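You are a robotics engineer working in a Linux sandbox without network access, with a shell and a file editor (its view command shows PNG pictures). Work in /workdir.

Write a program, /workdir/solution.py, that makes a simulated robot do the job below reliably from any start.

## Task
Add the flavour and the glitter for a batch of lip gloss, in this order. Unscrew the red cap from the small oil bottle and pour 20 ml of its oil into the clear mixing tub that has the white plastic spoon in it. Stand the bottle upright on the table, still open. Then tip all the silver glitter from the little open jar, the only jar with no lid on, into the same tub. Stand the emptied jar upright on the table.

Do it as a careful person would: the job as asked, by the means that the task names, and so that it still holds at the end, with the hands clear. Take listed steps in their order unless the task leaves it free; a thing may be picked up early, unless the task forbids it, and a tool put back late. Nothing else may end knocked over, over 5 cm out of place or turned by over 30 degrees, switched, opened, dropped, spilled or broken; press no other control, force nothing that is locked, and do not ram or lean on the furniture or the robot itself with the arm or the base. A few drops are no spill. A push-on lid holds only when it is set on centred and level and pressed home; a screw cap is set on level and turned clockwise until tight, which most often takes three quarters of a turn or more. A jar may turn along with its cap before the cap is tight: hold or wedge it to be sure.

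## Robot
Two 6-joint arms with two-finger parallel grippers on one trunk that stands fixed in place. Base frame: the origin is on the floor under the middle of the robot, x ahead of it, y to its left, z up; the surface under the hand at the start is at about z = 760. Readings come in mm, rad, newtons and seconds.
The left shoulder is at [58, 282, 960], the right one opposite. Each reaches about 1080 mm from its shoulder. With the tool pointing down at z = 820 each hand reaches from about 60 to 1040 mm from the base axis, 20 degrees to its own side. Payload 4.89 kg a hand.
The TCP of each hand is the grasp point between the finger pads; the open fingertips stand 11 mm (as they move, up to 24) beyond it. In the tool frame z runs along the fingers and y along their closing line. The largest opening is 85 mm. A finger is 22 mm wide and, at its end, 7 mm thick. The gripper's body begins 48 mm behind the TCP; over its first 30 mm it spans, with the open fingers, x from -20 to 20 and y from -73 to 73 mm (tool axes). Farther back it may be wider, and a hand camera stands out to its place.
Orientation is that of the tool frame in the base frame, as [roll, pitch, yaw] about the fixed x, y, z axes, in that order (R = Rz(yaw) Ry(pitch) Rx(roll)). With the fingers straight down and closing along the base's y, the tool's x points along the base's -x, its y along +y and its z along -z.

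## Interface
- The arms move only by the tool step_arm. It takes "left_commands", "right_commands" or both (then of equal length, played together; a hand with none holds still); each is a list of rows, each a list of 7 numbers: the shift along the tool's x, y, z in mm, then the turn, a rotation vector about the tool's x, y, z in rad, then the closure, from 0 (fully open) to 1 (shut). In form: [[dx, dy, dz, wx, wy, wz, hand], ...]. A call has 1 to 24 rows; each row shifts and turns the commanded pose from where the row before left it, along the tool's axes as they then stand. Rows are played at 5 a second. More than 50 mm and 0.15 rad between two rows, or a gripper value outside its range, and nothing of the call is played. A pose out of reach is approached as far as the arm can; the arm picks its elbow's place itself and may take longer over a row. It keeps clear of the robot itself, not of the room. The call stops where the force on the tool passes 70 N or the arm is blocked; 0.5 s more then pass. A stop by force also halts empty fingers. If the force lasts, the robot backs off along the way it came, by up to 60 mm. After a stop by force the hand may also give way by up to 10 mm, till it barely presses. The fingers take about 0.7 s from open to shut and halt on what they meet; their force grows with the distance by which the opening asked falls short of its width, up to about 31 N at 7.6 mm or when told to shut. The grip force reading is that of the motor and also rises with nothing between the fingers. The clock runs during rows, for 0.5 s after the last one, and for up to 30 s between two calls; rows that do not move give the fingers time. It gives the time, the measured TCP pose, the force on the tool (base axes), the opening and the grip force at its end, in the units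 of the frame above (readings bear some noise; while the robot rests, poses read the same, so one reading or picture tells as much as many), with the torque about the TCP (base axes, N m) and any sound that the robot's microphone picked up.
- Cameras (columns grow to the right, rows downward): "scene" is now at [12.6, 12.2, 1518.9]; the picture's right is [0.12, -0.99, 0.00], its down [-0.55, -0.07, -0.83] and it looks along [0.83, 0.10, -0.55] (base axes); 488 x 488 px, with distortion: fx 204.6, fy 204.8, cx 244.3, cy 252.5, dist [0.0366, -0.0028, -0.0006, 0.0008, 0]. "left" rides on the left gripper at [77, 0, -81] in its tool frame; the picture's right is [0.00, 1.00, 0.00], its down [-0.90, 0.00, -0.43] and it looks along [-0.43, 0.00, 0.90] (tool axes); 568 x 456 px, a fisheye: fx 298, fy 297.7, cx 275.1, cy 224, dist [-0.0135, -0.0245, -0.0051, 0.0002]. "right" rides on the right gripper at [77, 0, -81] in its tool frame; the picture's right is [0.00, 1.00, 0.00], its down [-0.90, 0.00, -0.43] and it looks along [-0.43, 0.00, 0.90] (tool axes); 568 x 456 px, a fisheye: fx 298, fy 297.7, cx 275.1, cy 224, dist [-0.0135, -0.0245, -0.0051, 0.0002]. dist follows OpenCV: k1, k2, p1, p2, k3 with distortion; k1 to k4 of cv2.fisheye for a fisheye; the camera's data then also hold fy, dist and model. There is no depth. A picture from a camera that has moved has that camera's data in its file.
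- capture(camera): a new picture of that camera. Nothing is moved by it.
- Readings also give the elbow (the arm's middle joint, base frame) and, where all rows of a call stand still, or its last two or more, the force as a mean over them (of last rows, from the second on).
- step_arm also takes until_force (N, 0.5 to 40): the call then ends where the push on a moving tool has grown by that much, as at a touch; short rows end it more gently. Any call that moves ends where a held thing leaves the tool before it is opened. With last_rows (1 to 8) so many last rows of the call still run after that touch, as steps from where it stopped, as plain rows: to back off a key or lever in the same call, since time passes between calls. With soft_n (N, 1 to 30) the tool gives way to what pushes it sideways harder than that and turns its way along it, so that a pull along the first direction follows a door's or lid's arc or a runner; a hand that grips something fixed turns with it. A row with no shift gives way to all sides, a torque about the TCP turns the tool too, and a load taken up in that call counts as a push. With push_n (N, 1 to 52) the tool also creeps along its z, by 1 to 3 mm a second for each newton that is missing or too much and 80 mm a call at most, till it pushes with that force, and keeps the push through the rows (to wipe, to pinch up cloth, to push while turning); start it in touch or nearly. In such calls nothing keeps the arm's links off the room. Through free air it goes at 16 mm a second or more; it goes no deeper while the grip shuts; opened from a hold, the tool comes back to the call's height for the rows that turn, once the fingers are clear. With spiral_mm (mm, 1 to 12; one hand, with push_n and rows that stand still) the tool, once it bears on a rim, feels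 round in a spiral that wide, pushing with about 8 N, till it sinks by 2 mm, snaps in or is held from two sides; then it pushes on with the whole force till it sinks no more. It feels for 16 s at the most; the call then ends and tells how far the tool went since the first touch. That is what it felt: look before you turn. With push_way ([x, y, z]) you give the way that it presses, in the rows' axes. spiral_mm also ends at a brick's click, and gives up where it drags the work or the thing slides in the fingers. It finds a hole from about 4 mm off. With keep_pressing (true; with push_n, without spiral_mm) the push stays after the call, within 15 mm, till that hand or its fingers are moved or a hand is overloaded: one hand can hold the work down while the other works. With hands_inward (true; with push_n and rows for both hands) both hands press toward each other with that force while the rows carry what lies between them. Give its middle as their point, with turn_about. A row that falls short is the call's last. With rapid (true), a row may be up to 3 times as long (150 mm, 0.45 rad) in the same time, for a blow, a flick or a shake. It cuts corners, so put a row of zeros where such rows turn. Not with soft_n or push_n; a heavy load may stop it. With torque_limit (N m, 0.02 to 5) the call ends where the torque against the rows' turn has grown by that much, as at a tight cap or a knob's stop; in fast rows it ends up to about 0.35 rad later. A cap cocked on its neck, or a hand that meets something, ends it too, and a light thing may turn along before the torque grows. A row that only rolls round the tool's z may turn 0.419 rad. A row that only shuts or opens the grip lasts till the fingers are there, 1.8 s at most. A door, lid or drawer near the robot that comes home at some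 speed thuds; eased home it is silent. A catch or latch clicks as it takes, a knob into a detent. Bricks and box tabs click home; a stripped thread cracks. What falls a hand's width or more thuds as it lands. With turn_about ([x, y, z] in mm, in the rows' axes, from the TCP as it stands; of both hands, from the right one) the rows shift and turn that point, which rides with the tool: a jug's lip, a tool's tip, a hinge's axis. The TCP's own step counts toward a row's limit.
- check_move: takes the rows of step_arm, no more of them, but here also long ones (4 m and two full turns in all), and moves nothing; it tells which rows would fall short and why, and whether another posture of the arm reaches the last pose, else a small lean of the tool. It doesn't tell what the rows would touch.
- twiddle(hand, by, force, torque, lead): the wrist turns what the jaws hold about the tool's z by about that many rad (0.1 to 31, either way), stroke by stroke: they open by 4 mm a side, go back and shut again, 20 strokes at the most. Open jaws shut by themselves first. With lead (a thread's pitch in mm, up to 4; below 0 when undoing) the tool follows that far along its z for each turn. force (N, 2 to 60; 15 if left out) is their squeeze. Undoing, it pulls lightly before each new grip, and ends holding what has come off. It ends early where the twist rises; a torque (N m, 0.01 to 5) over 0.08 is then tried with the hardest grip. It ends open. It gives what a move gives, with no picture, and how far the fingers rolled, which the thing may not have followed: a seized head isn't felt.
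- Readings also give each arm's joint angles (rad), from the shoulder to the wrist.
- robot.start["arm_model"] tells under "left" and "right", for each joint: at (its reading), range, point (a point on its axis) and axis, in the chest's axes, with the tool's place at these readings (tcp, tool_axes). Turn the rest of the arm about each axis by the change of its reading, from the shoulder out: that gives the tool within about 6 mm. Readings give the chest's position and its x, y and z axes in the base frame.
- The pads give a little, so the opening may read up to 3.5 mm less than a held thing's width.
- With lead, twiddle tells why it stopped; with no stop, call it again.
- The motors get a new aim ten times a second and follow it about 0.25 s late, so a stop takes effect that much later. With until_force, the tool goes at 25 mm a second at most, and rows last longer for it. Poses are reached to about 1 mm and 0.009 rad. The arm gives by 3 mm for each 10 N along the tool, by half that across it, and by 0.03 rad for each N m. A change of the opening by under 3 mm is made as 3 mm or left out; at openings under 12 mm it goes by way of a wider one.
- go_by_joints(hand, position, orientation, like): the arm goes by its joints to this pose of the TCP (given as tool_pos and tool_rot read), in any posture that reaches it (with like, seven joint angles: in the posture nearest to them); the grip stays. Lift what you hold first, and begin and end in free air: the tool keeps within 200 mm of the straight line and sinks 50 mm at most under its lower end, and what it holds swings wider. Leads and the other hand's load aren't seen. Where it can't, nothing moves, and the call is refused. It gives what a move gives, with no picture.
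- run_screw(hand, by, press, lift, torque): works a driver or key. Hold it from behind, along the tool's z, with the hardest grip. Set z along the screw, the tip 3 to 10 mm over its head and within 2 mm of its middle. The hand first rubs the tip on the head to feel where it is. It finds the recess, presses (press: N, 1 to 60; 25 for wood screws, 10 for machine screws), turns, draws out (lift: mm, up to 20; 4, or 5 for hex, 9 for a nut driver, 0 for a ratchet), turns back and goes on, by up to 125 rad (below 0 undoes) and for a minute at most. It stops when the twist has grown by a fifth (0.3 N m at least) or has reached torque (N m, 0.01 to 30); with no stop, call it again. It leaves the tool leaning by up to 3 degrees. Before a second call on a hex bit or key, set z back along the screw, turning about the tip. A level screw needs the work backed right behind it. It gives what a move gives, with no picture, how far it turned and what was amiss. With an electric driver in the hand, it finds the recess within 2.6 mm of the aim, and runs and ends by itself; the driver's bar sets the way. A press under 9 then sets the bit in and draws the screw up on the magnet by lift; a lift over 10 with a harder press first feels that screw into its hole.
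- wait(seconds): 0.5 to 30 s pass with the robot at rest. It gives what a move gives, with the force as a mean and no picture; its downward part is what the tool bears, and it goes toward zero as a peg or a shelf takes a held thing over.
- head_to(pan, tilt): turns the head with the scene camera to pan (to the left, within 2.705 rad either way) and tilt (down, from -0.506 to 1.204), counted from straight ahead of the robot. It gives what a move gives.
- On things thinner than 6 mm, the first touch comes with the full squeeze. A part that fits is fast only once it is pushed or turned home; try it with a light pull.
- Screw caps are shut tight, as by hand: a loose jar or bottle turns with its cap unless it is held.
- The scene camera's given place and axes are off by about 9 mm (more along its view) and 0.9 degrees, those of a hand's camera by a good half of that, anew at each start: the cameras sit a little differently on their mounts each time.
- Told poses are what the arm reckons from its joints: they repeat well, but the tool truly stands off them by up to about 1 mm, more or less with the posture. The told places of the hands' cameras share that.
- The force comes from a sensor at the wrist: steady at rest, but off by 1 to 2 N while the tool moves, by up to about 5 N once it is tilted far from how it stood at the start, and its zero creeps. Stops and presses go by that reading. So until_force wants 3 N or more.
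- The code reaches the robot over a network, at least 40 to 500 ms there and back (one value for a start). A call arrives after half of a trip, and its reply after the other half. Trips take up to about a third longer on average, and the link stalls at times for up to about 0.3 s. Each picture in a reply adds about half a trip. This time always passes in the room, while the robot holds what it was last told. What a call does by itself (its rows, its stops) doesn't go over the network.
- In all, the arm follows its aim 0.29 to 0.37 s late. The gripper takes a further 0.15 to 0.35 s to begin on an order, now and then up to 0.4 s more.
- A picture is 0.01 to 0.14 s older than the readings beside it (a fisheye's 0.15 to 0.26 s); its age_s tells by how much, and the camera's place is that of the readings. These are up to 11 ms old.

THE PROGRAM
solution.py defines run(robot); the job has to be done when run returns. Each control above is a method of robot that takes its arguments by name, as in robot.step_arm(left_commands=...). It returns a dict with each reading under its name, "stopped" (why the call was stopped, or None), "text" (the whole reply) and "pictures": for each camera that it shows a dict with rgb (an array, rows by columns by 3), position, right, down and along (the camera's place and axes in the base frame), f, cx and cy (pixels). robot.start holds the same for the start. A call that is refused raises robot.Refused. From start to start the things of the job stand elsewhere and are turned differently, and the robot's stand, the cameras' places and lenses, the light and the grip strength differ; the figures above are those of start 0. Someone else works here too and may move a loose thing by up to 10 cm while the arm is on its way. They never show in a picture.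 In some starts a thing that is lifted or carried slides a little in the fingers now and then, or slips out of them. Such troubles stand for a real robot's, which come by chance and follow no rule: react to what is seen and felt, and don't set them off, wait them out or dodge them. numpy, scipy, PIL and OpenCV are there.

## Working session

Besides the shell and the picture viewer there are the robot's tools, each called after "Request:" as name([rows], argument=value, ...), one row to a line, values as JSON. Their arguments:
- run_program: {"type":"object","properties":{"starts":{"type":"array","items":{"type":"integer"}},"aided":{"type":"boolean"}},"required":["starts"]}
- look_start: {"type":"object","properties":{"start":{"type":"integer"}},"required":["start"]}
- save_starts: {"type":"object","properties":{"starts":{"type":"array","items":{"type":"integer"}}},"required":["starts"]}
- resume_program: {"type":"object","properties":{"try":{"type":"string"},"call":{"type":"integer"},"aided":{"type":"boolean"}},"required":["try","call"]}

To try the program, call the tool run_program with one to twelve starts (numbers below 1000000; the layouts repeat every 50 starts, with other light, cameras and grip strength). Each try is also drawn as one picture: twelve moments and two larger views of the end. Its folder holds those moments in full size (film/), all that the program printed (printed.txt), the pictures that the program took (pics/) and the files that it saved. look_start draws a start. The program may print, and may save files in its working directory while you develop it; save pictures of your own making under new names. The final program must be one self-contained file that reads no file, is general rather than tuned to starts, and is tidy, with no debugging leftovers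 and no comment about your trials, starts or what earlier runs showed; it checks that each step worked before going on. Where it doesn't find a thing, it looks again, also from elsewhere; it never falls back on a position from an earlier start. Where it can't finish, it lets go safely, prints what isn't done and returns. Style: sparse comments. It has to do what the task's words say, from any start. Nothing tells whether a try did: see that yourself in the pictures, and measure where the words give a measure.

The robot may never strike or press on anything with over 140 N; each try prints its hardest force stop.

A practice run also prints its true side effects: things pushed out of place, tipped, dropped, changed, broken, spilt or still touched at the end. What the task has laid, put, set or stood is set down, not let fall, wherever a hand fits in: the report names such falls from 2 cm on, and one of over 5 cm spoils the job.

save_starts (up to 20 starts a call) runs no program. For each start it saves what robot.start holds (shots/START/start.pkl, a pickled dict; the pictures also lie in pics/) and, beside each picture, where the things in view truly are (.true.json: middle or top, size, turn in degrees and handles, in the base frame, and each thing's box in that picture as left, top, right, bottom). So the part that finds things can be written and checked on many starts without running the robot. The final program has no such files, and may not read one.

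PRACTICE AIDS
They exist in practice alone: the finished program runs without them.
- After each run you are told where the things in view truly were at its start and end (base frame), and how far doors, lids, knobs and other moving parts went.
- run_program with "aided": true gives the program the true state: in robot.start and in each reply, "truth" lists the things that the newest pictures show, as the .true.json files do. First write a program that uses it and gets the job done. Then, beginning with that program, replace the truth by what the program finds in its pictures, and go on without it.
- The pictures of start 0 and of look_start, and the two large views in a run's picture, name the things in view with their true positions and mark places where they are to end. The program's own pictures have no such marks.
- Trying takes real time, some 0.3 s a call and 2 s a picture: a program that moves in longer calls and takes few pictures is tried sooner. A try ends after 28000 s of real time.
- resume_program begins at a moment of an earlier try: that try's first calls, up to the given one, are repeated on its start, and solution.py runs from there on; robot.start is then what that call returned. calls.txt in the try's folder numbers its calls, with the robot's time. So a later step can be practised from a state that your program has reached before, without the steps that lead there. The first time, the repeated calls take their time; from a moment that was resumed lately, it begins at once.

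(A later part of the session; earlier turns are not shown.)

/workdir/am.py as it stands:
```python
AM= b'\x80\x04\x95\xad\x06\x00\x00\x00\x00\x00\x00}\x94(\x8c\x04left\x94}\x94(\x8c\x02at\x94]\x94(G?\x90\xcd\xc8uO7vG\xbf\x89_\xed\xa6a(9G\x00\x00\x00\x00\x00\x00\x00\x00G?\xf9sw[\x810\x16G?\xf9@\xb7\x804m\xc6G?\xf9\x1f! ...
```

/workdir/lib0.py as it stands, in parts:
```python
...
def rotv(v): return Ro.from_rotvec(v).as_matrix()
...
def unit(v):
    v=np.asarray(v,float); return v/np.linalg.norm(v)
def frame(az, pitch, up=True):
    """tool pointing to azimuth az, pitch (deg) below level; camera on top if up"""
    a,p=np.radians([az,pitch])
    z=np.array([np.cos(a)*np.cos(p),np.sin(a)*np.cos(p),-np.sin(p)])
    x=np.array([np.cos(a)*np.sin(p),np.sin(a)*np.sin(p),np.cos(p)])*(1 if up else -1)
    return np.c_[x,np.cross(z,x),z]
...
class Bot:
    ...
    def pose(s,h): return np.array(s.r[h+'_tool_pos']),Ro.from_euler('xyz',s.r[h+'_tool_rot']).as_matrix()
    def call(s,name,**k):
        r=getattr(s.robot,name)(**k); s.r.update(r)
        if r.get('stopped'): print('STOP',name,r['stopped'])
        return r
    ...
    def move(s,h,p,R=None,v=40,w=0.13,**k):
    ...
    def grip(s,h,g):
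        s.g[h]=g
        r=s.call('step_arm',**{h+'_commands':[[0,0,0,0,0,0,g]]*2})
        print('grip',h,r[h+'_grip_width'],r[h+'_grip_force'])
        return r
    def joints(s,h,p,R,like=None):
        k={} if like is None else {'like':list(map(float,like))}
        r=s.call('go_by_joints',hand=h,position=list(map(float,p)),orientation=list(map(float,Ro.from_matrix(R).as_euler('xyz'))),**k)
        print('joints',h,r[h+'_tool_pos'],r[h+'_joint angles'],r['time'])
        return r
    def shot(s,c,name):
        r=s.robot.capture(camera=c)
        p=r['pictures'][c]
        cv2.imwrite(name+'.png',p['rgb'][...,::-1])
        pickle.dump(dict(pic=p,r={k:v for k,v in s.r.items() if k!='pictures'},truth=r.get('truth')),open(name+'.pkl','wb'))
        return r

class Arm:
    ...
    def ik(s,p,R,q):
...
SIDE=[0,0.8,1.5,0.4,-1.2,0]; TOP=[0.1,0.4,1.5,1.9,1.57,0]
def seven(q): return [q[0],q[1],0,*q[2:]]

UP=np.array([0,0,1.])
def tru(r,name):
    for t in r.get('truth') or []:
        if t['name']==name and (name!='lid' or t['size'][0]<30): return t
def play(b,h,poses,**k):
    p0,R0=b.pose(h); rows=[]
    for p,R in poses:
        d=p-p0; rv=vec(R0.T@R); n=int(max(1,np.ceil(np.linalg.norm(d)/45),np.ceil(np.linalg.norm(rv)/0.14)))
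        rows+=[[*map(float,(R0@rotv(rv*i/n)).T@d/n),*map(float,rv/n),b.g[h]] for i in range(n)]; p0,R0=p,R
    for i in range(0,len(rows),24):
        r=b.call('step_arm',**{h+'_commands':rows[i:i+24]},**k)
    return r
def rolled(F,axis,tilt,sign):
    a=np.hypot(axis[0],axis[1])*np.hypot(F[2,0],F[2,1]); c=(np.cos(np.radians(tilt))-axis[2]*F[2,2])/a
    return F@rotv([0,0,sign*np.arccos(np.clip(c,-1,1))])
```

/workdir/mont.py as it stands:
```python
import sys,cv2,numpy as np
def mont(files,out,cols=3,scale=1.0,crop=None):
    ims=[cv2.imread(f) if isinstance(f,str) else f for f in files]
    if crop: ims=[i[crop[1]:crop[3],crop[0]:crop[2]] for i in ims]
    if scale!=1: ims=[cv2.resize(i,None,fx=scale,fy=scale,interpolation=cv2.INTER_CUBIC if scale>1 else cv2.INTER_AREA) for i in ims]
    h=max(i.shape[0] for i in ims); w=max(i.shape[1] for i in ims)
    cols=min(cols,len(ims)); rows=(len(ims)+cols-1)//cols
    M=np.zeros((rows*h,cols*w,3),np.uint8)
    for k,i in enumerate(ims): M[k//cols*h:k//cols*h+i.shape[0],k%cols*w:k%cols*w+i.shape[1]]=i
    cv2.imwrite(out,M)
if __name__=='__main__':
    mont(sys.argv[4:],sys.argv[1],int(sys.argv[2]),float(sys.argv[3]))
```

```bash
cd /workdir; grep -v -e '^grip right' -e STOP runs/008_start0/printed.txt | sed -e "s/'size': [^]]*],//g; s/'name': //" | cut -c1-210 | head -32;  python3 -c "
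import mont,cv2
d='runs/008_start0/'
mont.mont([d+f'd{i}_scale.png' for i in range(6)]+[d+f'd{i}_air.png' for i in range(6)]+[d+f'e{i}_3.png' for i in range(5)]+[d+'e1_0.png'],'pics/m.png',6,1,(130,70,430,400))"
```

```text
0 [0.5, -0.1, 1.7] [1.0, -0.6, -1.8] [620.3, 140.1, 869.4] 24.4 {'lid', 'centre': [620.0, 140.0, 852.0],  'yaw': 83.0, 'tilt': 0, 'foot_top_z': [845.0, 859.0]}
move right [620.2 140.  869.6] err [ 0.2  0.  -4.3] [-0.     0.002 -0.002] [0.616, 0.827, 0.0, 1.098, 1.927, 1.571, 0.304] [0.4, -0.3, -1.7] [] 52.0
1 [0.0, -0.5, -0.5] [0.4, -0.3, -1.7] [620.2, 140.0, 869.6] 24.1 {'lid', 'centre': [620.0, 140.0, 855.0],  'yaw': 169.0, 'tilt': 0, 'foot_top_z': [848.0, 862.0]}
2 [1.6, 0.2, -2.5] [0.4, -0.7, -2.0] [620.1, 139.7, 870.8] 24.4 {'lid', 'centre': [620.0, 139.0, 858.0],  'yaw': -106.0, 'tilt': 0, 'foot_top_z': [850.0, 865.0]}
3 [0.1, -0.9, -0.2] [0.1, -0.5, -1.8] [620.1, 139.6, 871.4] 24.4 {'lid', 'centre': [620.0, 139.0, 860.0],  'yaw': -19.0, 'tilt': 0, 'foot_top_z': [853.0, 867.0]}
4 [0.0, -0.5, -0.8] [-0.4, -1.0, -1.3] [619.9, 140.5, 875.6] 24.1 {'lid', 'centre': [620.0, 140.0, 867.0],  'yaw': 66.0, 'tilt': 0, 'foot_top_z': [860.0, 874.0]}
move right [ 600.1 -179.9  784. ] err [0.1 0.1 9. ] [-0.002 -0.    -0.   ] [0.19, 0.545, 0.0, 1.887, 2.431, 1.573, 0.628] [0.1, -0.4, -0.8] [] 92.4
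joints right [650.7, -200.2, 999.6] [-0.26, 0.447, 0.0, 1.716, -0.01, -0.316, -0.578] 98.8
grip left 85.1 0.1
d0 {'cherry oil bottle', 'centre': [919.0, 460.0, 824.0],  'yaw': 12.0, 'tilt': 0, 'foot_top_z': [778.0, 871.0]}
grip left 34.4 31.1
tilt 72 72.24032466282537 {'cherry oil bottle', 'centre': [935.0, 89.0, 881.0],  'yaw': -38.0, 'tilt': 73, 'foot_top_z': [848.0, 914.0]}
[4.05, 5.4, -3.43] [4.01, 5.37, -3.47] [4.0, 5.41, -3.46] 72.24032466282537
move left [920.1 460.4 826.3] err [0.1 0.4 6.8] [0. 0. 0.] [-0.309, 0.902, 0.0, 1.3, 0.309, -1.194, -0.119] [4.3, 5.3, -3.0] [] 166.4
grip left 84.8 0.1
d1 {'cherry oil bottle', 'centre': [910.0, 461.0, 824.0],  'yaw': 10.0, 'tilt': 0, 'foot_top_z': [778.0, 871.0]}
grip left 33.9 30.2
tilt 76 76.00081672245186 {'cherry oil bottle', 'centre': [931.0, 96.0, 888.0],  'yaw': -46.0, 'tilt': 74, 'foot_top_z': [857.0, 920.0]}
[4.08, 4.93, -4.04] [4.09, 4.96, -4.0] [4.1, 4.95, -4.01] 75.90607229184909
move left [919.2 459.9 826.8] err [-0.8 -0.1  7.3] [-0.001 -0.    -0.   ] [-0.307, 0.899, 0.0, 1.311, 0.325, -1.199, -0.122] [4.5, 5.1, -2.1] [] 216.6
grip left 84.8 0.0
d2 {'cherry oil bottle', 'centre': [910.0, 461.0, 824.0],  'yaw': 10.0, 'tilt': 0, 'foot_top_z': [778.0, 871.0]}
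grip left 33.9 30.8
tilt 79 78.930360786704 {'cherry oil bottle', 'centre': [933.0, 93.0, 890.0],  'yaw': -43.0, 'tilt': 78, 'foot_top_z': [861.0, 920.0]}
[3.42, 5.31, -4.0] [3.47, 5.33, -4.02] [3.47, 5.32, -3.99] 78.930360786704
move left [920.1 460.5 824.3] err [0.1 0.5 4.8] [ 0.001  0.002 -0.   ] [-0.311, 0.904, 0.0, 1.302, 0.316, -1.19, -0.126] [4.5, 5.3, -2.9] [] 265.3
grip left 84.8 0.0
d3 {'cherry oil bottle', 'centre': [910.0, 461.0, 824.0],  'yaw': 10.0, 'tilt': 0, 'foot_top_z': [778.0, 871.0]}
grip left 33.9 30.7
tilt 82 81.87983052496155 {'cherry oil bottle', 'centre': [935.0, 91.0, 893.0],  'yaw': -43.0, 'tilt': 82, 'foot_top_z': [866.0, 920.0]}
[4.07, 5.17, -3.84] [4.08, 5.19, -3.88] [4.04, 5.23, -3.91] 81.87983052496155
grip left 84.8 0.2
```

View /workdir/pics/m.png

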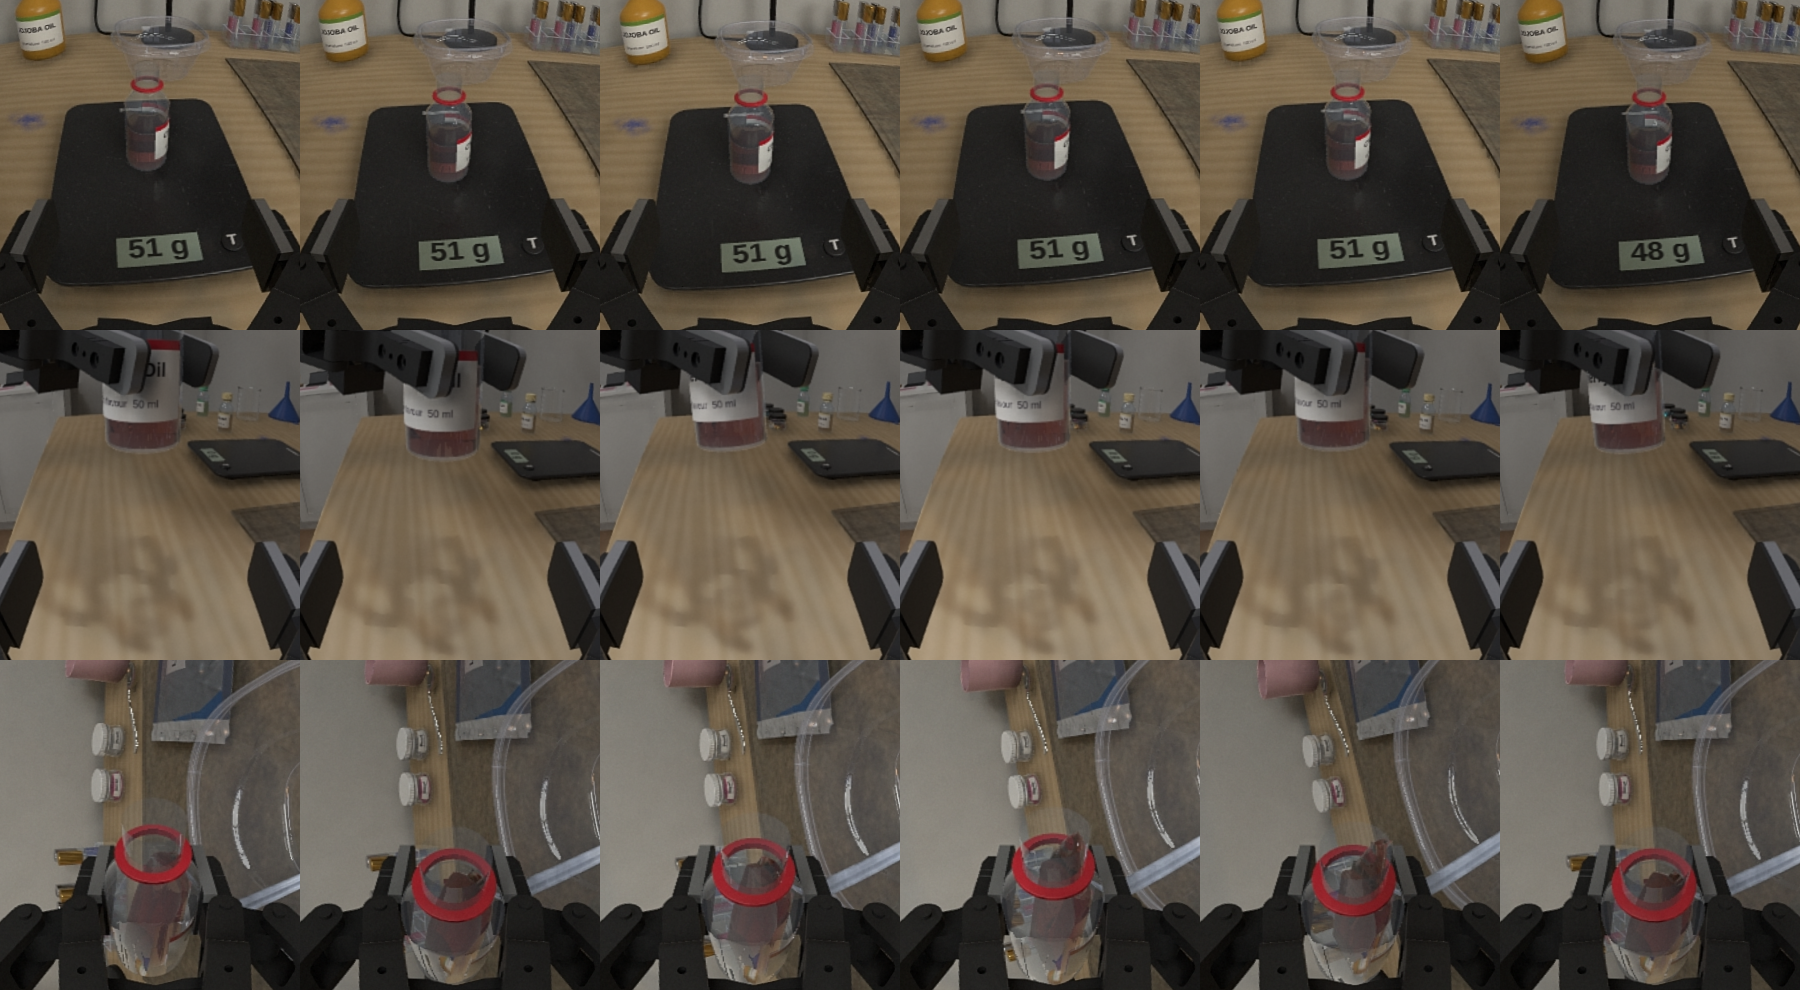

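```bash
cd /workdir; python3 -c "
import mont,cv2,pickle
d='runs/008_start0/'
for n in ['u0','u1','u2','u3','u4','d0_air','d0_own']:
    x=pickle.load(open(d+n+'.pkl','rb')); print(n,x['r']['left_tool_pos'],x['r']['left_force'],x['r']['left_grip_width'],[(t['centre'],t['foot_top_z']) for t in x['truth'] if t['name'].startswith('cher')])
def c(n,x0,y0,x1,y1,s): return cv2.resize(cv2.imread(d+n+'.png')[y0:y1,x0:x1],None,fx=s,fy=s,interpolation=cv2.INTER_CUBIC)
mont.mont([c(n,210,210,380,400,2.5) for n in ['e3_3','e4_0','e4_1','e4_3']]+[c(n,230,130,330,260,3.6) for n in ['d0_scale','d5_scale']]+[c('d5_air',170,0,400,230,1.85),c('d5_own',200,190,370,380,2.5)],'pics/m.png',4)"
```

```text
u0 [620.4, 139.8, 806.0] [4.3, 6.0, -3.2] 35.3 [([620.0, 140.0, 808.0], [762.0, 855.0])]
u1 [620.4, 139.9, 807.6] [3.8, 5.9, -2.6] 35.3 [([620.0, 140.0, 810.0], [763.0, 856.0])]
u2 [620.5, 139.7, 809.3] [4.3, 6.1, -2.6] 35.3 [([620.0, 140.0, 812.0], [765.0, 858.0])]
u3 [620.5, 139.5, 810.8] [4.3, 6.0, -3.2] 35.3 [([620.0, 139.0, 813.0], [767.0, 860.0])]
u4 [620.5, 139.4, 810.6] [4.4, 5.9, -3.8] 35.3 [([620.0, 139.0, 813.0], [767.0, 860.0])]
d0_air [650.1, 150.2, 949.8] [4.0, 5.4, -2.8] 35.3 [([650.0, 151.0, 952.0], [905.0, 998.0])]
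d0_own [919.6, 460.1, 822.5] [4.1, 5.4, -2.6] 34.4 [([919.0, 460.0, 825.0], [778.0, 871.0])]
```

View /workdir/pics/m.png

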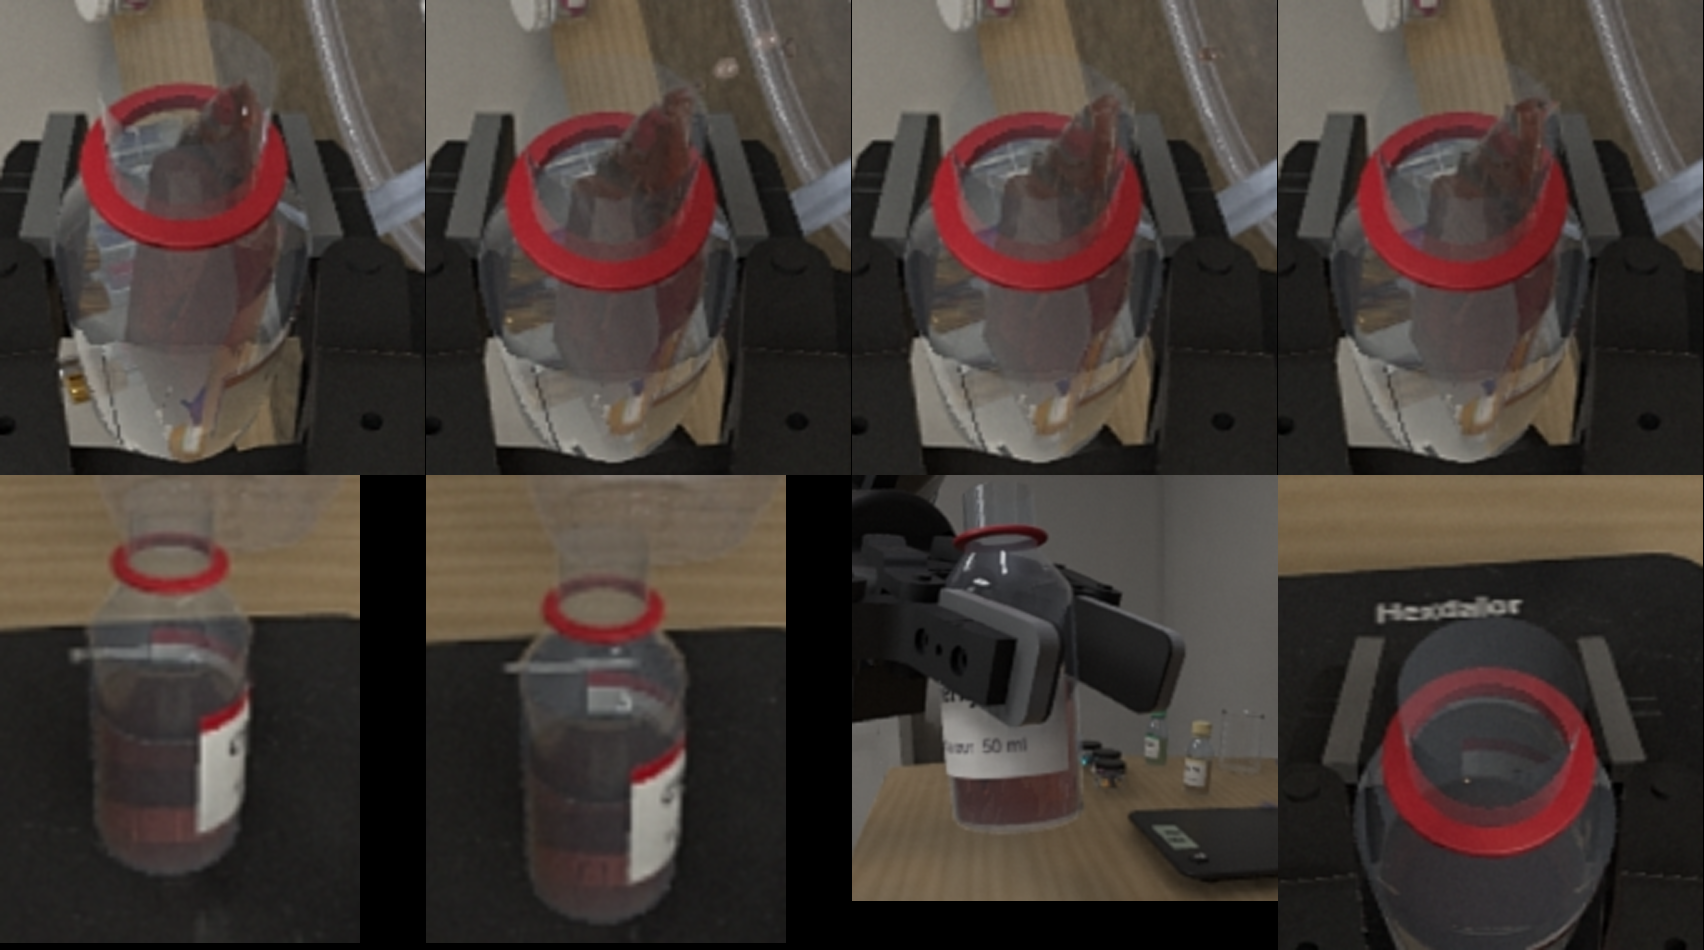

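```bash
cd /workdir; tail -1 runs/008_start0/calls.txt; cat > body.py <<'E'
def run(robot):
    b=Bot(robot); b.g={'left':1,'right':0}; Rr=Arm(pickle.loads(AM)['right'])
    G=frame(-5,17); axis=G.T@UP
    def look(tag,first=False):
        S=np.array([920,460,823.]); F=G
        b.move('left',S+80*UP,F); b.move('left',S+4*UP,v=25); b.move('left',S-0.5*UP,v=2)
        b.grip('left',0); b.move('left',S-140*F[:,2],v=25); r=b.shot('left',tag+'_scale'); t=tru(r,'cherry oil bottle'); print(tag,t['centre'])
        S[:2]=t['centre'][:2]
        b.move('left',S,v=25); b.grip('left',1); b.move('left',S+100*UP,v=25)
    look('d0')
    F=frame(20,0); b.move('right',[800,-60,900],frame(35,0))
    for k,(tilt,hold) in enumerate([(85,20),(87,4),(87,20),(89,20),(91,20),(93,20),(95,20),(98,20),(105,20),(125,20)]):
        F=frame(-27,25)
        def at(t):
            R=rolled(F,axis,t,1); a=R@axis
            return np.array([910,50,max(897,865+93*a[2]+18*np.hypot(*a[:2]))])-48*a,R
        b.move('left',[880,150,950],F); b.move('left',at(10)[0],F)
        play(b,'left',[at(t) for t in np.r_[np.arange(12,76,6.),np.arange(76,tilt,1.),tilt]])
        r=b.shot('right',f'e{k}_0'); print('tilt',tilt,hold,np.degrees(np.arccos((b.pose('left')[1]@axis)[2])),tru(r,'cherry oil bottle')['tilt'])
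        r=b.call('wait',seconds=hold); b.shot('right',f'e{k}_1')
        play(b,'left',[at(t) for t in np.arange(tilt-5,10,-5.)])
        b.move('left',[880,150,950],frame(-27,17))
        look(f'd{k+1}')
E
cat lib0.py am.py body.py > solution.py
```

```text
223 375.6 s step_arm
```

Request:
resume_program(try="runs/008_start0", call=223, aided=true)

```text
start 0: the program ran to its end; ended at 900 s after 188 calls; force stops 3, the hardest at 94 N; side effects: tub tipped; cherry oil tipped; spilled 20 ml or g; tub was pushed out of place; spoon was pushed out of place; something was spilt; picture: runs/009_start0/film.png
truly, at the start (base frame, mm): cherry oil bottle middle [692.0, 234.0, 806.0], turned 11.0 degrees; mixing tub middle [910.0, 50.0, 799.0], turned -76.0 degrees; work table top [925.0, 0.0, 760.0], turned -90.0 degrees; glitter jar middle [663.0, -7.0, 776.0], turned -74.0 degrees; lid middle [692.0, 234.0, 849.0], turned 11.0 degrees
truly, at the end (base frame, mm): cherry oil bottle middle [882.0, 391.0, 796.0], turned -91.0 degrees; mixing tub middle [1001.0, 168.0, 820.0], turned -50.0 degrees; work table top [925.0, 0.0, 760.0], turned -90.0 degrees; glitter jar middle [663.0, -7.0, 776.0], turned -74.0 degrees; kitchen scale tare button middle [824.0, 405.0, 779.0], slid to -0.0 (shut 0.0, open 2.0); kitchen scale middle [910.0, 460.0, 769.0], turned -90.0 degrees; pigment pouch middle [889.0, -90.0, 768.0], turned -42.0 degrees; blue pouch zip middle [917.0, -59.0, 768.0], turned to -0.0 degrees (shut 0.0, open 70.0); work towel middle [978.0, 0.0, 763.0], its own corners [[788.0, 301.0, 763.0], [788.0, -299.0, 763.0], [1169.0, -300.0, 763.0], [1168.0, 300.0, 763.0]], 100% lying open; plastic spoon middle [957.0, 203.0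, 775.0], turned -39.0 degrees; lid middle [599.0, -179.0, 767.0], turned 24.0 degrees; spare mixing tub middle [1135.0, 420.0, 794.0], turned -82.0 degrees; lid middle [940.0, 660.0, 849.0], turned -81.0 degrees; foil pouch middle [1045.0, -107.0, 776.0], turned -12.0 degrees; vanilla oil bottle middle [940.0, 660.0, 806.0], turned -81.0 degrees; lid middle [650.0, -300.0, 764.0], turned -90.0 degrees
truly, parts that move: kitchen scale tare button slides from 0 (shut) to 2 (open) mm: -0 at the start, -0 to -0 on the way, -0 at the end; blue pouch zip turns from 0 (shut) to 70 (open) degrees: -0 at the start, -0 to -0 on the way, -0 at the end; oil pump slides from 0 (shut) to 13 (open) mm: -0 at the start, -0 to -0 on the way, -0 at the end
d4 [878.0, 409.0, 796.0]
grip left 0.0 21.1
STOP step_arm stopped in row 3 (left hand): the held thing left the tool; the commanded pose is now the measured one
move left [878.  408.8 887.2] err [  0.   -0.2 -35.8] [-0.002  0.019  0.003] [-0.246, 0.724, 0.0, 1.456, 0.293, -1.251, -0.101] [4.8, 5.8, -4.2] [] 571.2
tilt 91 20 91.12958565469594 90
grip left 84.8 0.1
d5 [875.0, 407.0, 795.0]
grip left 0.0 21.1
STOP step_arm stopped in row 3 (left hand): the held thing left the tool; the commanded pose is now the measured one
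move left [875.2 407.7 881. ] err [  0.2   0.7 -42. ] [-0.004  0.02   0.003] [-0.246, 0.728, 0.0, 1.468, 0.309, -1.25, -0.105] [4.4, 5.5, -4.3] [] 624.1
tilt 93 20 93.15941251006797 90
grip left 85.1 0.1
d6 [872.0, 407.0, 795.0]
grip left 0.0 21.4
STOP step_arm stopped in row 3 (left hand): the held thing left the tool; the commanded pose is now the measured one
move left [871.9 407.8 882.2] err [ -0.1   0.8 -40.8] [-0.004  0.019  0.002] [-0.244, 0.721, 0.0, 1.48, 0.314, -1.257, -0.101] [4.8, 5.4, -4.0] [] 677.3
tilt 95 20 95.01895020187638 90
grip left 84.8 0.0
d7 [872.0, 404.0, 796.0]
grip left 0.0 21.4
STOP step_arm stopped in row 4 (left hand): the held thing left the tool; the commanded pose is now the measured one
move left [873.  403.2 909.5] err [  1.   -0.8 -13.5] [0.002 0.02  0.004] [-0.239, 0.684, 0.0, 1.461, 0.258, -1.258, -0.096] [4.4, 5.6, -4.2] [] 729.1
tilt 98 20 97.84084293468264 90
grip left 85.1 0.0
d8 [879.0, 402.0, 796.0]
grip left 0.0 20.5
STOP step_arm stopped in row 4 (left hand): the held thing left the tool; the commanded pose is now the measured one
move left [879.5 401.9 900. ] err [  0.5  -0.1 -23. ] [0.001 0.018 0.003] [-0.23, 0.71, 0.0, 1.443, 0.271, -1.276, -0.093] [4.3, 5.7, -4.2] [] 781.7
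tilt 105 20 104.83042726818073 90
grip left 85.1 0.1
d9 [886.0, 413.0, 796.0]
grip left 25.5 30.9
STOP step_arm stopped in row 4 (left hand): the held thing left the tool; the commanded pose is now the measured one
move left [885.9 412.8 895.7] err [ -0.1  -0.2 -27.3] [0.    0.005 0.002] [-0.25, 0.731, 0.0, 1.417, 0.257, -1.246, -0.103] [3.8, 5.4, -3.7] [] 838.8
tilt 125 20 124.79080473186026 90
grip left 85.1 0.1
d10 [882.0, 396.0, 796.0]
grip left 0.0 20.8
STOP step_arm stopped in row 3 (left hand): the held thing left the tool; the commanded pose is now the measured one
move left [881.7 396.5 888.4] err [ -0.3   0.5 -34.6] [0.    0.017 0.002] [-0.223, 0.731, 0.0, 1.443, 0.291, -1.276, -0.096] [3.8, 5.4, -3.6] [] 900.4
```

```bash
cd /workdir; head -32 runs/009_start0/printed.txt | cut -c1-200;  python3 -c "
import mont,cv2
d='runs/009_start0/'
mont.mont([d+f'd{i}_scale.png' for i in range(4)]+[d+f'e{i}_1.png' for i in range(4)],'pics/m.png',4,0.8)"
```

```text
move left [920.9 459.7 829.1] err [ 0.9 -0.3  6.6] [ 0.002 -0.014 -0.004] [-0.309, 0.901, 0.0, 1.311, 0.342, -1.19, -0.119] [7.0, 3.8, 12.5] [] 371.7
grip left 85.1 0.0
move left [787.  472.3 858.7] err [ 0.4  0.6 -5.2] [0.002 0.025 0.005] [-0.417, 0.616, 0.0, 1.763, 0.469, -1.089, -0.161] [5.4, 5.8, -3.7] [] 376.6
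d0 [895.0, 446.0, 796.0]
grip left 0.0 20.6
STOP step_arm stopped in row 3 (left hand): the held thing left the tool; the commanded pose is now the measured one
move left [895.5 445.8 886.9] err [  0.5  -0.2 -36.1] [0.002 0.021 0.005] [-0.298, 0.764, 0.0, 1.379, 0.251, -1.201, -0.119] [4.6, 5.6, -4.9] [] 381.8
tilt 85 20 84.91709184543183 90
move left [920.6 462.  829.1] err [0.6 2.  6.6] [-0.001 -0.016 -0.002] [-0.311, 0.899, 0.0, 1.314, 0.346, -1.197, -0.117] [3.9, 8.5, 15.5] [] 423.9
grip left 85.1 0.0
move left [786.8 468.9 859. ] err [ 0.2 -2.8 -4.9] [ 0.007  0.036 -0.004] [-0.408, 0.613, 0.0, 1.765, 0.471, -1.103, -0.162] [4.6, 4.9, -4.2] [] 428.9
d1 [891.0, 432.0, 796.0]
grip left 0.0 21.0
STOP step_arm stopped in row 3 (left hand): the held thing left the tool; the commanded pose is now the measured one
move left [891.3 432.3 887.3] err [  0.3   0.3 -35.7] [0.003 0.019 0.004] [-0.278, 0.754, 0.0, 1.4, 0.264, -1.225, -0.119] [4.4, 4.6, -3.3] [] 434.4
tilt 87 4 87.12673227394068 90
grip left 84.8 0.1
d2 [874.0, 404.0, 796.0]
grip left 0.0 20.7
STOP step_arm stopped in row 4 (left hand): the held thing left the tool; the commanded pose is now the measured one
move left [873.9 404.1 893.2] err [ -0.1   0.1 -29.8] [0.    0.019 0.003] [-0.239, 0.709, 0.0, 1.468, 0.291, -1.26, -0.099] [4.7, 5.1, -3.7] [] 469.7
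tilt 87 20 86.98596071934816 90
grip left 85.1 0.0
d3 [877.0, 407.0, 796.0]
grip left 0.0 21.1
STOP step_arm stopped in row 3 (left hand): the held thing left the tool; the commanded pose is now the measured one
move left [876.8 406.  887. ] err [ -0.2  -1.  -36. ] [0.001 0.021 0.004] [-0.241, 0.723, 0.0, 1.464, 0.305, -1.258, -0.098] [4.6, 5.1, -4.1] [] 520.8
tilt 89 20 88.86962025257809 90
grip left 84.8 0.1
d4 [878.0, 409.0, 796.0]
grip left 0.0 21.1
STOP step_arm stopped in row 3 (left hand): the held thing left the tool; the commanded pose is now the measured one
```

View /workdir/pics/m.png

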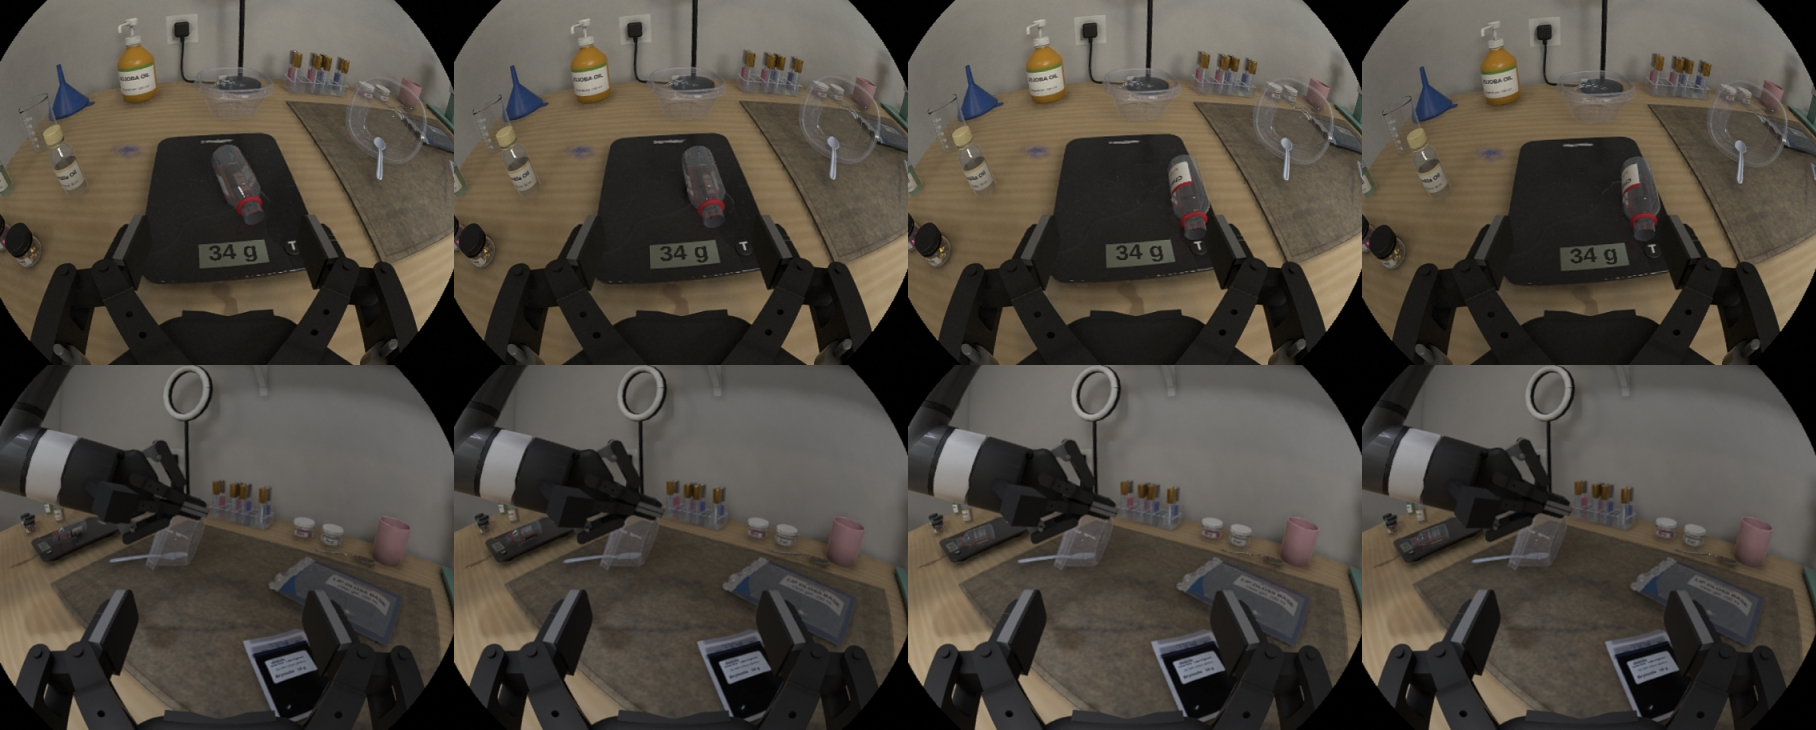

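```bash
cd /workdir
cat > body.py <<'E'
def run(robot):
    b=Bot(robot); L=Arm(robot.start['arm_model']['left']); Rr=Arm(robot.start['arm_model']['right'])
    B=np.array(tru(robot.start,'cherry oil bottle')['centre']); B[2]=805
    J=np.array(tru(robot.start,'glitter jar')['centre']); TB=np.array(tru(robot.start,'mixing tub')['centre'])
    F=frame(-15,17); p=B-70*F[:,2]+200*UP
    b.joints('left',p,F,seven(L.ik(p,F,SIDE)))
    b.move('left',B-70*F[:,2]); b.move('left',B,v=20); b.grip('left',1); b.move('left',B+60*UP,v=20)
    W=np.array([620,160,805.]); F=frame(-25,17)
    b.move('left',W+60*UP,F,v=20); b.move('left',W+3*UP,v=20); b.move('left',W,v=2)
    T=frame(155,90); C=W[:2]
    b.move('right',[C[0],C[1]-100,1000],T); b.move('right',[*C,930],T); z=866.5
    for i in range(6):
        b.grip('right',0.57); b.move('right',[*C,z],T@rotv([0,0,0.75]),v=15); b.grip('right',1)
        z+=0.7; b.move('right',[*C,z],T@rotv([0,0,-0.75]))
    b.move('right',[*C,z+15],v=2,until_force=6)
    b.move('right',[*C,950],T); b.move('right',[560,-180,950],T); b.move('right',[560,-180,795],T)
    b.move('right',[560,-180,775],T,v=3,until_force=4); b.grip('right',0.5); b.move('right',[560,-180,1000],T)
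    p=np.array([650,-200,1000.]); F=frame(40,10)
    b.joints('right',p,F,seven(Rr.ik(p,F,SIDE))); b.grip('right',0)
    b.move('left',W+120*UP,v=25)
    G=frame(-5,17); axis=G.T@UP
    def look(tag):
        S=np.array([TB[0]+10,TB[1]+410,823.]); F=G
        b.move('left',S+80*UP,F); b.move('left',S+4*UP,v=25); b.move('left',S-0.5*UP,v=2)
        b.grip('left',0); b.move('left',S-140*F[:,2],v=25); r=b.shot('left',tag+'_scale'); t=tru(r,'cherry oil bottle'); print(tag,t['centre'],t['tilt'])
        assert t['tilt']<5
        S[:2]=t['centre'][:2]
        b.move('left',S,v=25); b.grip('left',1); b.move('left',S+100*UP,v=25)
    look('d0')
    b.move('right',TB+[-110,-110,100],frame(35,0))
    for k,(tilt,hold) in enumerate([(83,20),(85,20),(87,4),(87,20),(89,20),(91,20),(93,20),(96,20),(102,20),(125,20)]):
        F=frame(-27,25)
        def at(t):
            R=rolled(F,axis,t,1); a=R@axis
            return np.array([*TB[:2],max(897,865+93*a[2]+18*np.hypot(*a[:2]))])-48*a,R
        b.move('left',TB+[-30,100,150],F); b.move('left',at(10)[0],F)
        play(b,'left',[at(t) for t in np.r_[np.arange(12,76,6.),np.arange(76,tilt,1.),tilt]])
        r=b.shot('right',f'e{k}_0'); print('tilt',tilt,hold,np.degrees(np.arccos((b.pose('left')[1]@axis)[2])),tru(r,'cherry oil bottle')['tilt'])
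        r=b.call('wait',seconds=hold)
        play(b,'left',[at(t) for t in np.arange(tilt-5,10,-5.)])
        b.move('left',TB+[-30,100,150],frame(-27,17))
        look(f'd{k+1}')
    b.move('left',[650,350,900],G); b.move('left',[650,350,805],v=15); b.grip('left',0); b.move('left',np.array([650,350,805])-100*G[:,2]); b.move('left',[550,350,1000])
    F=frame(35,30); P=np.array([J[0],J[1],785.])-6*unit([*F[:2,2],0]); axis=F.T@UP
    b.move('right',P-70*F[:,2]+100*UP,F); b.move('right',P-70*F[:,2]); b.shot('right','g0'); b.move('right',P,v=15); b.grip('right',1); b.shot('right','g1')
    b.move('right',P+110*UP,v=20)
    F=frame(28,10); b.move('left',TB+[-120,130,130],frame(-40,10))
    b.move('right',[*TB[:2],895],F)
    for t in (45,60,75,90,105,120,135):
        R=rolled(F,axis,t,-1); b.move('right',np.array([*TB[:2],885])-15*R@axis,R,w=0.06); b.call('wait',seconds=1.5); b.shot('right',f'h{t:03d}'); b.shot('left',f'i{t:03d}')
    b.move('right',[*TB[:2],895],F); b.shot('right','g2'); b.shot('left','g3')
E
cat lib0.py body.py > solution.py
```

```text
(no output)
```

Request:
run_program(starts=[0], aided=true)

```text
start 0: the program ran to its end; ended at 691 s after 266 calls; force stops 0; side effects: glitter silver is still touched; picture: runs/010_start0/film.png
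truly, at the start (base frame, mm): cherry oil bottle middle [692.0, 234.0, 806.0], turned 11.0 degrees; mixing tub middle [910.0, 50.0, 799.0], turned -76.0 degrees; work table top [925.0, 0.0, 760.0], turned -90.0 degrees; glitter jar middle [663.0, -7.0, 776.0], turned -74.0 degrees; lid middle [692.0, 234.0, 849.0], turned 11.0 degrees
truly, at the end (base frame, mm): cherry oil bottle middle [650.0, 350.0, 806.0], turned 9.0 degrees; mixing tub middle [919.0, 53.0, 799.0], turned -38.0 degrees; work table top [925.0, 0.0, 760.0], turned -90.0 degrees; glitter jar middle [920.0, 54.0, 888.0], turned -80.0 degrees; plastic spoon middle [902.0, 79.0, 804.0], turned -100.0 degrees; work towel middle [978.0, 0.0, 763.0], its own corners [[788.0, 301.0, 763.0], [788.0, -299.0, 763.0], [1169.0, -300.0, 763.0], [1168.0, 300.0, 763.0]], 100% lying open; blue pouch zip middle [917.0, -59.0, 768.0], turned to -0.0 degrees (shut 0.0, open 70.0); pigment pouch middle [889.0, -90.0, 768.0], turned -42.0 degrees; foil pouch middle [1045.0, -107.0, 776.0], turned -12.0 degrees; kitchen scale tare button middle [824.0, 405.0, 779.0], slid to -0.0 (shut 0.0, open 2.0); wand cap middle [1237.0, 122.0, 815.0], turned 30.0 degrees; kitchen scale middle [910.0, 460.0, 769.0], turned -90.0 degrees; empty gloss tube middle [1237.0, 122.0, 799.0], turned 30.0 degrees; steel teaspoon middle [1195.0, -90.0, 767.0], turned -90.0 degrees; wand cap middle [1237.0, 176.0, 815.0], turned -10.0 degrees; lid middle [1255.0, 20.0, 793.0], turned -90.0 degrees
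truly, parts that move: kitchen scale tare button slides from 0 (shut) to 2 (open) mm: -0 at the start, -0 to -0 on the way, -0 at the end; blue pouch zip turns from 0 (shut) to 70 (open) degrees: -0 at the start, -0 to -0 on the way, -0 at the end; red pouch zip turns from 0 (shut) to 70 (open) degrees: -0 at the start, -0 to -0 on the way, -0 at the end; purple pouch zip turns from 0 (shut) to 70 (open) degrees: -0 at the start, -0 to -0 on the way, -0 at the end; oil pump slides from 0 (shut) to 13 (open) mm: -0 at the start, -0 to -0 on the way, -0 at the end
joints left [626.8, 251.4, 1026.1] [-0.077, 0.056, 0.0, 2.03, 0.201, -1.246, -0.101] 4.1
grip left 35.3 30.8
grip right 36.7 0.1
grip right 24.4 31.1
grip right 36.4 0.1
grip right 24.1 31.0
grip right 36.4 0.0
grip right 24.4 31.6
grip right 36.4 0.0
grip right 24.4 30.3
grip right 36.4 0.0
grip right 24.4 30.9
grip right 36.4 0.1
grip right 24.4 30.9
STOP step_arm stopped in row 6 (right hand): the force on the tool changed by as much as was asked; the commanded pose now lies on the row's line, as far along as the tool got
move right [ 560.3 -180.   783.8] err [0.3 0.  8.8] [-0.002 -0.003  0.002] [0.202, 0.485, 0.0, 1.995, 2.478, 1.569, 0.637] [-0.1, 0.0, -0.1] [] 83.4
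grip right 42.3 0.2
joints right [650.3, -200.1, 999.9] [-0.168, 0.243, 0.0, 1.967, 0.374, -0.724, -0.202] 90.5
grip right 85.1 0.0
grip left 85.1 0.0
d0 [921.0, 461.0, 824.0] 0
grip left 35.3 30.6
tilt 83 20 83.01470057006189 83
grip left 85.1 0.2
d1 [917.0, 460.0, 824.0] 0
grip left 34.4 30.4
tilt 85 20 84.8675651509805 84
grip left 85.1 0.2
d2 [917.0, 460.0, 824.0] 0
grip left 34.4 30.4
tilt 87 4 86.81588170556397 87
grip left 85.1 0.0
d3 [916.0, 460.0, 824.0] 0
grip left 34.4 30.6
tilt 87 20 87.05110385885887 87
grip left 84.8 0.0
d4 [920.0, 460.0, 824.0] 0
grip left 34.4 30.4
tilt 89 20 88.99521086031874 89
grip left 85.1 0.0
d5 [921.0, 460.0, 824.0] 0
grip left 34.4 31.5
tilt 91 20 91.09102850763603 90
grip left 85.1 0.1
d6 [920.0, 460.0, 824.0] 0
grip left 34.4 30.7
tilt 93 20 93.05524845062722 93
grip left 85.1 0.0
d7 [912.0, 461.0, 824.0] 0
grip left 34.4 30.5
tilt 96 20 95.73341699079371 96
grip left 85.1 0.0
d8 [913.0, 461.0, 824.0] 0
grip left 34.4 31.1
tilt 102 20 101.85321827355169 102
grip left 85.1 0.2
d9 [920.0, 460.0, 824.0] 0
grip left 34.4 31.5
tilt 125 20 124.81288660258618 125
grip left 85.1 0.1
d10 [921.0, 460.0, 824.0] 0
grip left 34.4 31.0
grip left 84.8 0.1
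grip right 40.0 30.2
```

```bash
cd /workdir; d=$(ls -d runs/* | tail -1); grep -e '^d[0-9]' -e tilt $d/printed.txt | paste -sd' ' | cut -c1-1200;  python3 -c "
import mont,cv2
d='$d/'
mont.mont([d+f'd{i}_scale.png' for i in range(11)],'pics/m.png',11,1,(210,130,350,360))
mont.mont([d+f'{c}{t:03d}.png' for c in 'hi' for t in (45,60,75,90,105,120,135)]+[d+f'g{i}.png' for i in range(4)]+[d+'e4_0.png'],'pics/m2.png',7,0.85,(130,90,430,420))"
```

```text
d0 [921.0, 461.0, 824.0] 0 tilt 83 20 83.01470057006189 83 d1 [917.0, 460.0, 824.0] 0 tilt 85 20 84.8675651509805 84 d2 [917.0, 460.0, 824.0] 0 tilt 87 4 86.81588170556397 87 d3 [916.0, 460.0, 824.0] 0 tilt 87 20 87.05110385885887 87 d4 [920.0, 460.0, 824.0] 0 tilt 89 20 88.99521086031874 89 d5 [921.0, 460.0, 824.0] 0 tilt 91 20 91.09102850763603 90 d6 [920.0, 460.0, 824.0] 0 tilt 93 20 93.05524845062722 93 d7 [912.0, 461.0, 824.0] 0 tilt 96 20 95.73341699079371 96 d8 [913.0, 461.0, 824.0] 0 tilt 102 20 101.85321827355169 102 d9 [920.0, 460.0, 824.0] 0 tilt 125 20 124.81288660258618 125 d10 [921.0, 460.0, 824.0] 0
```

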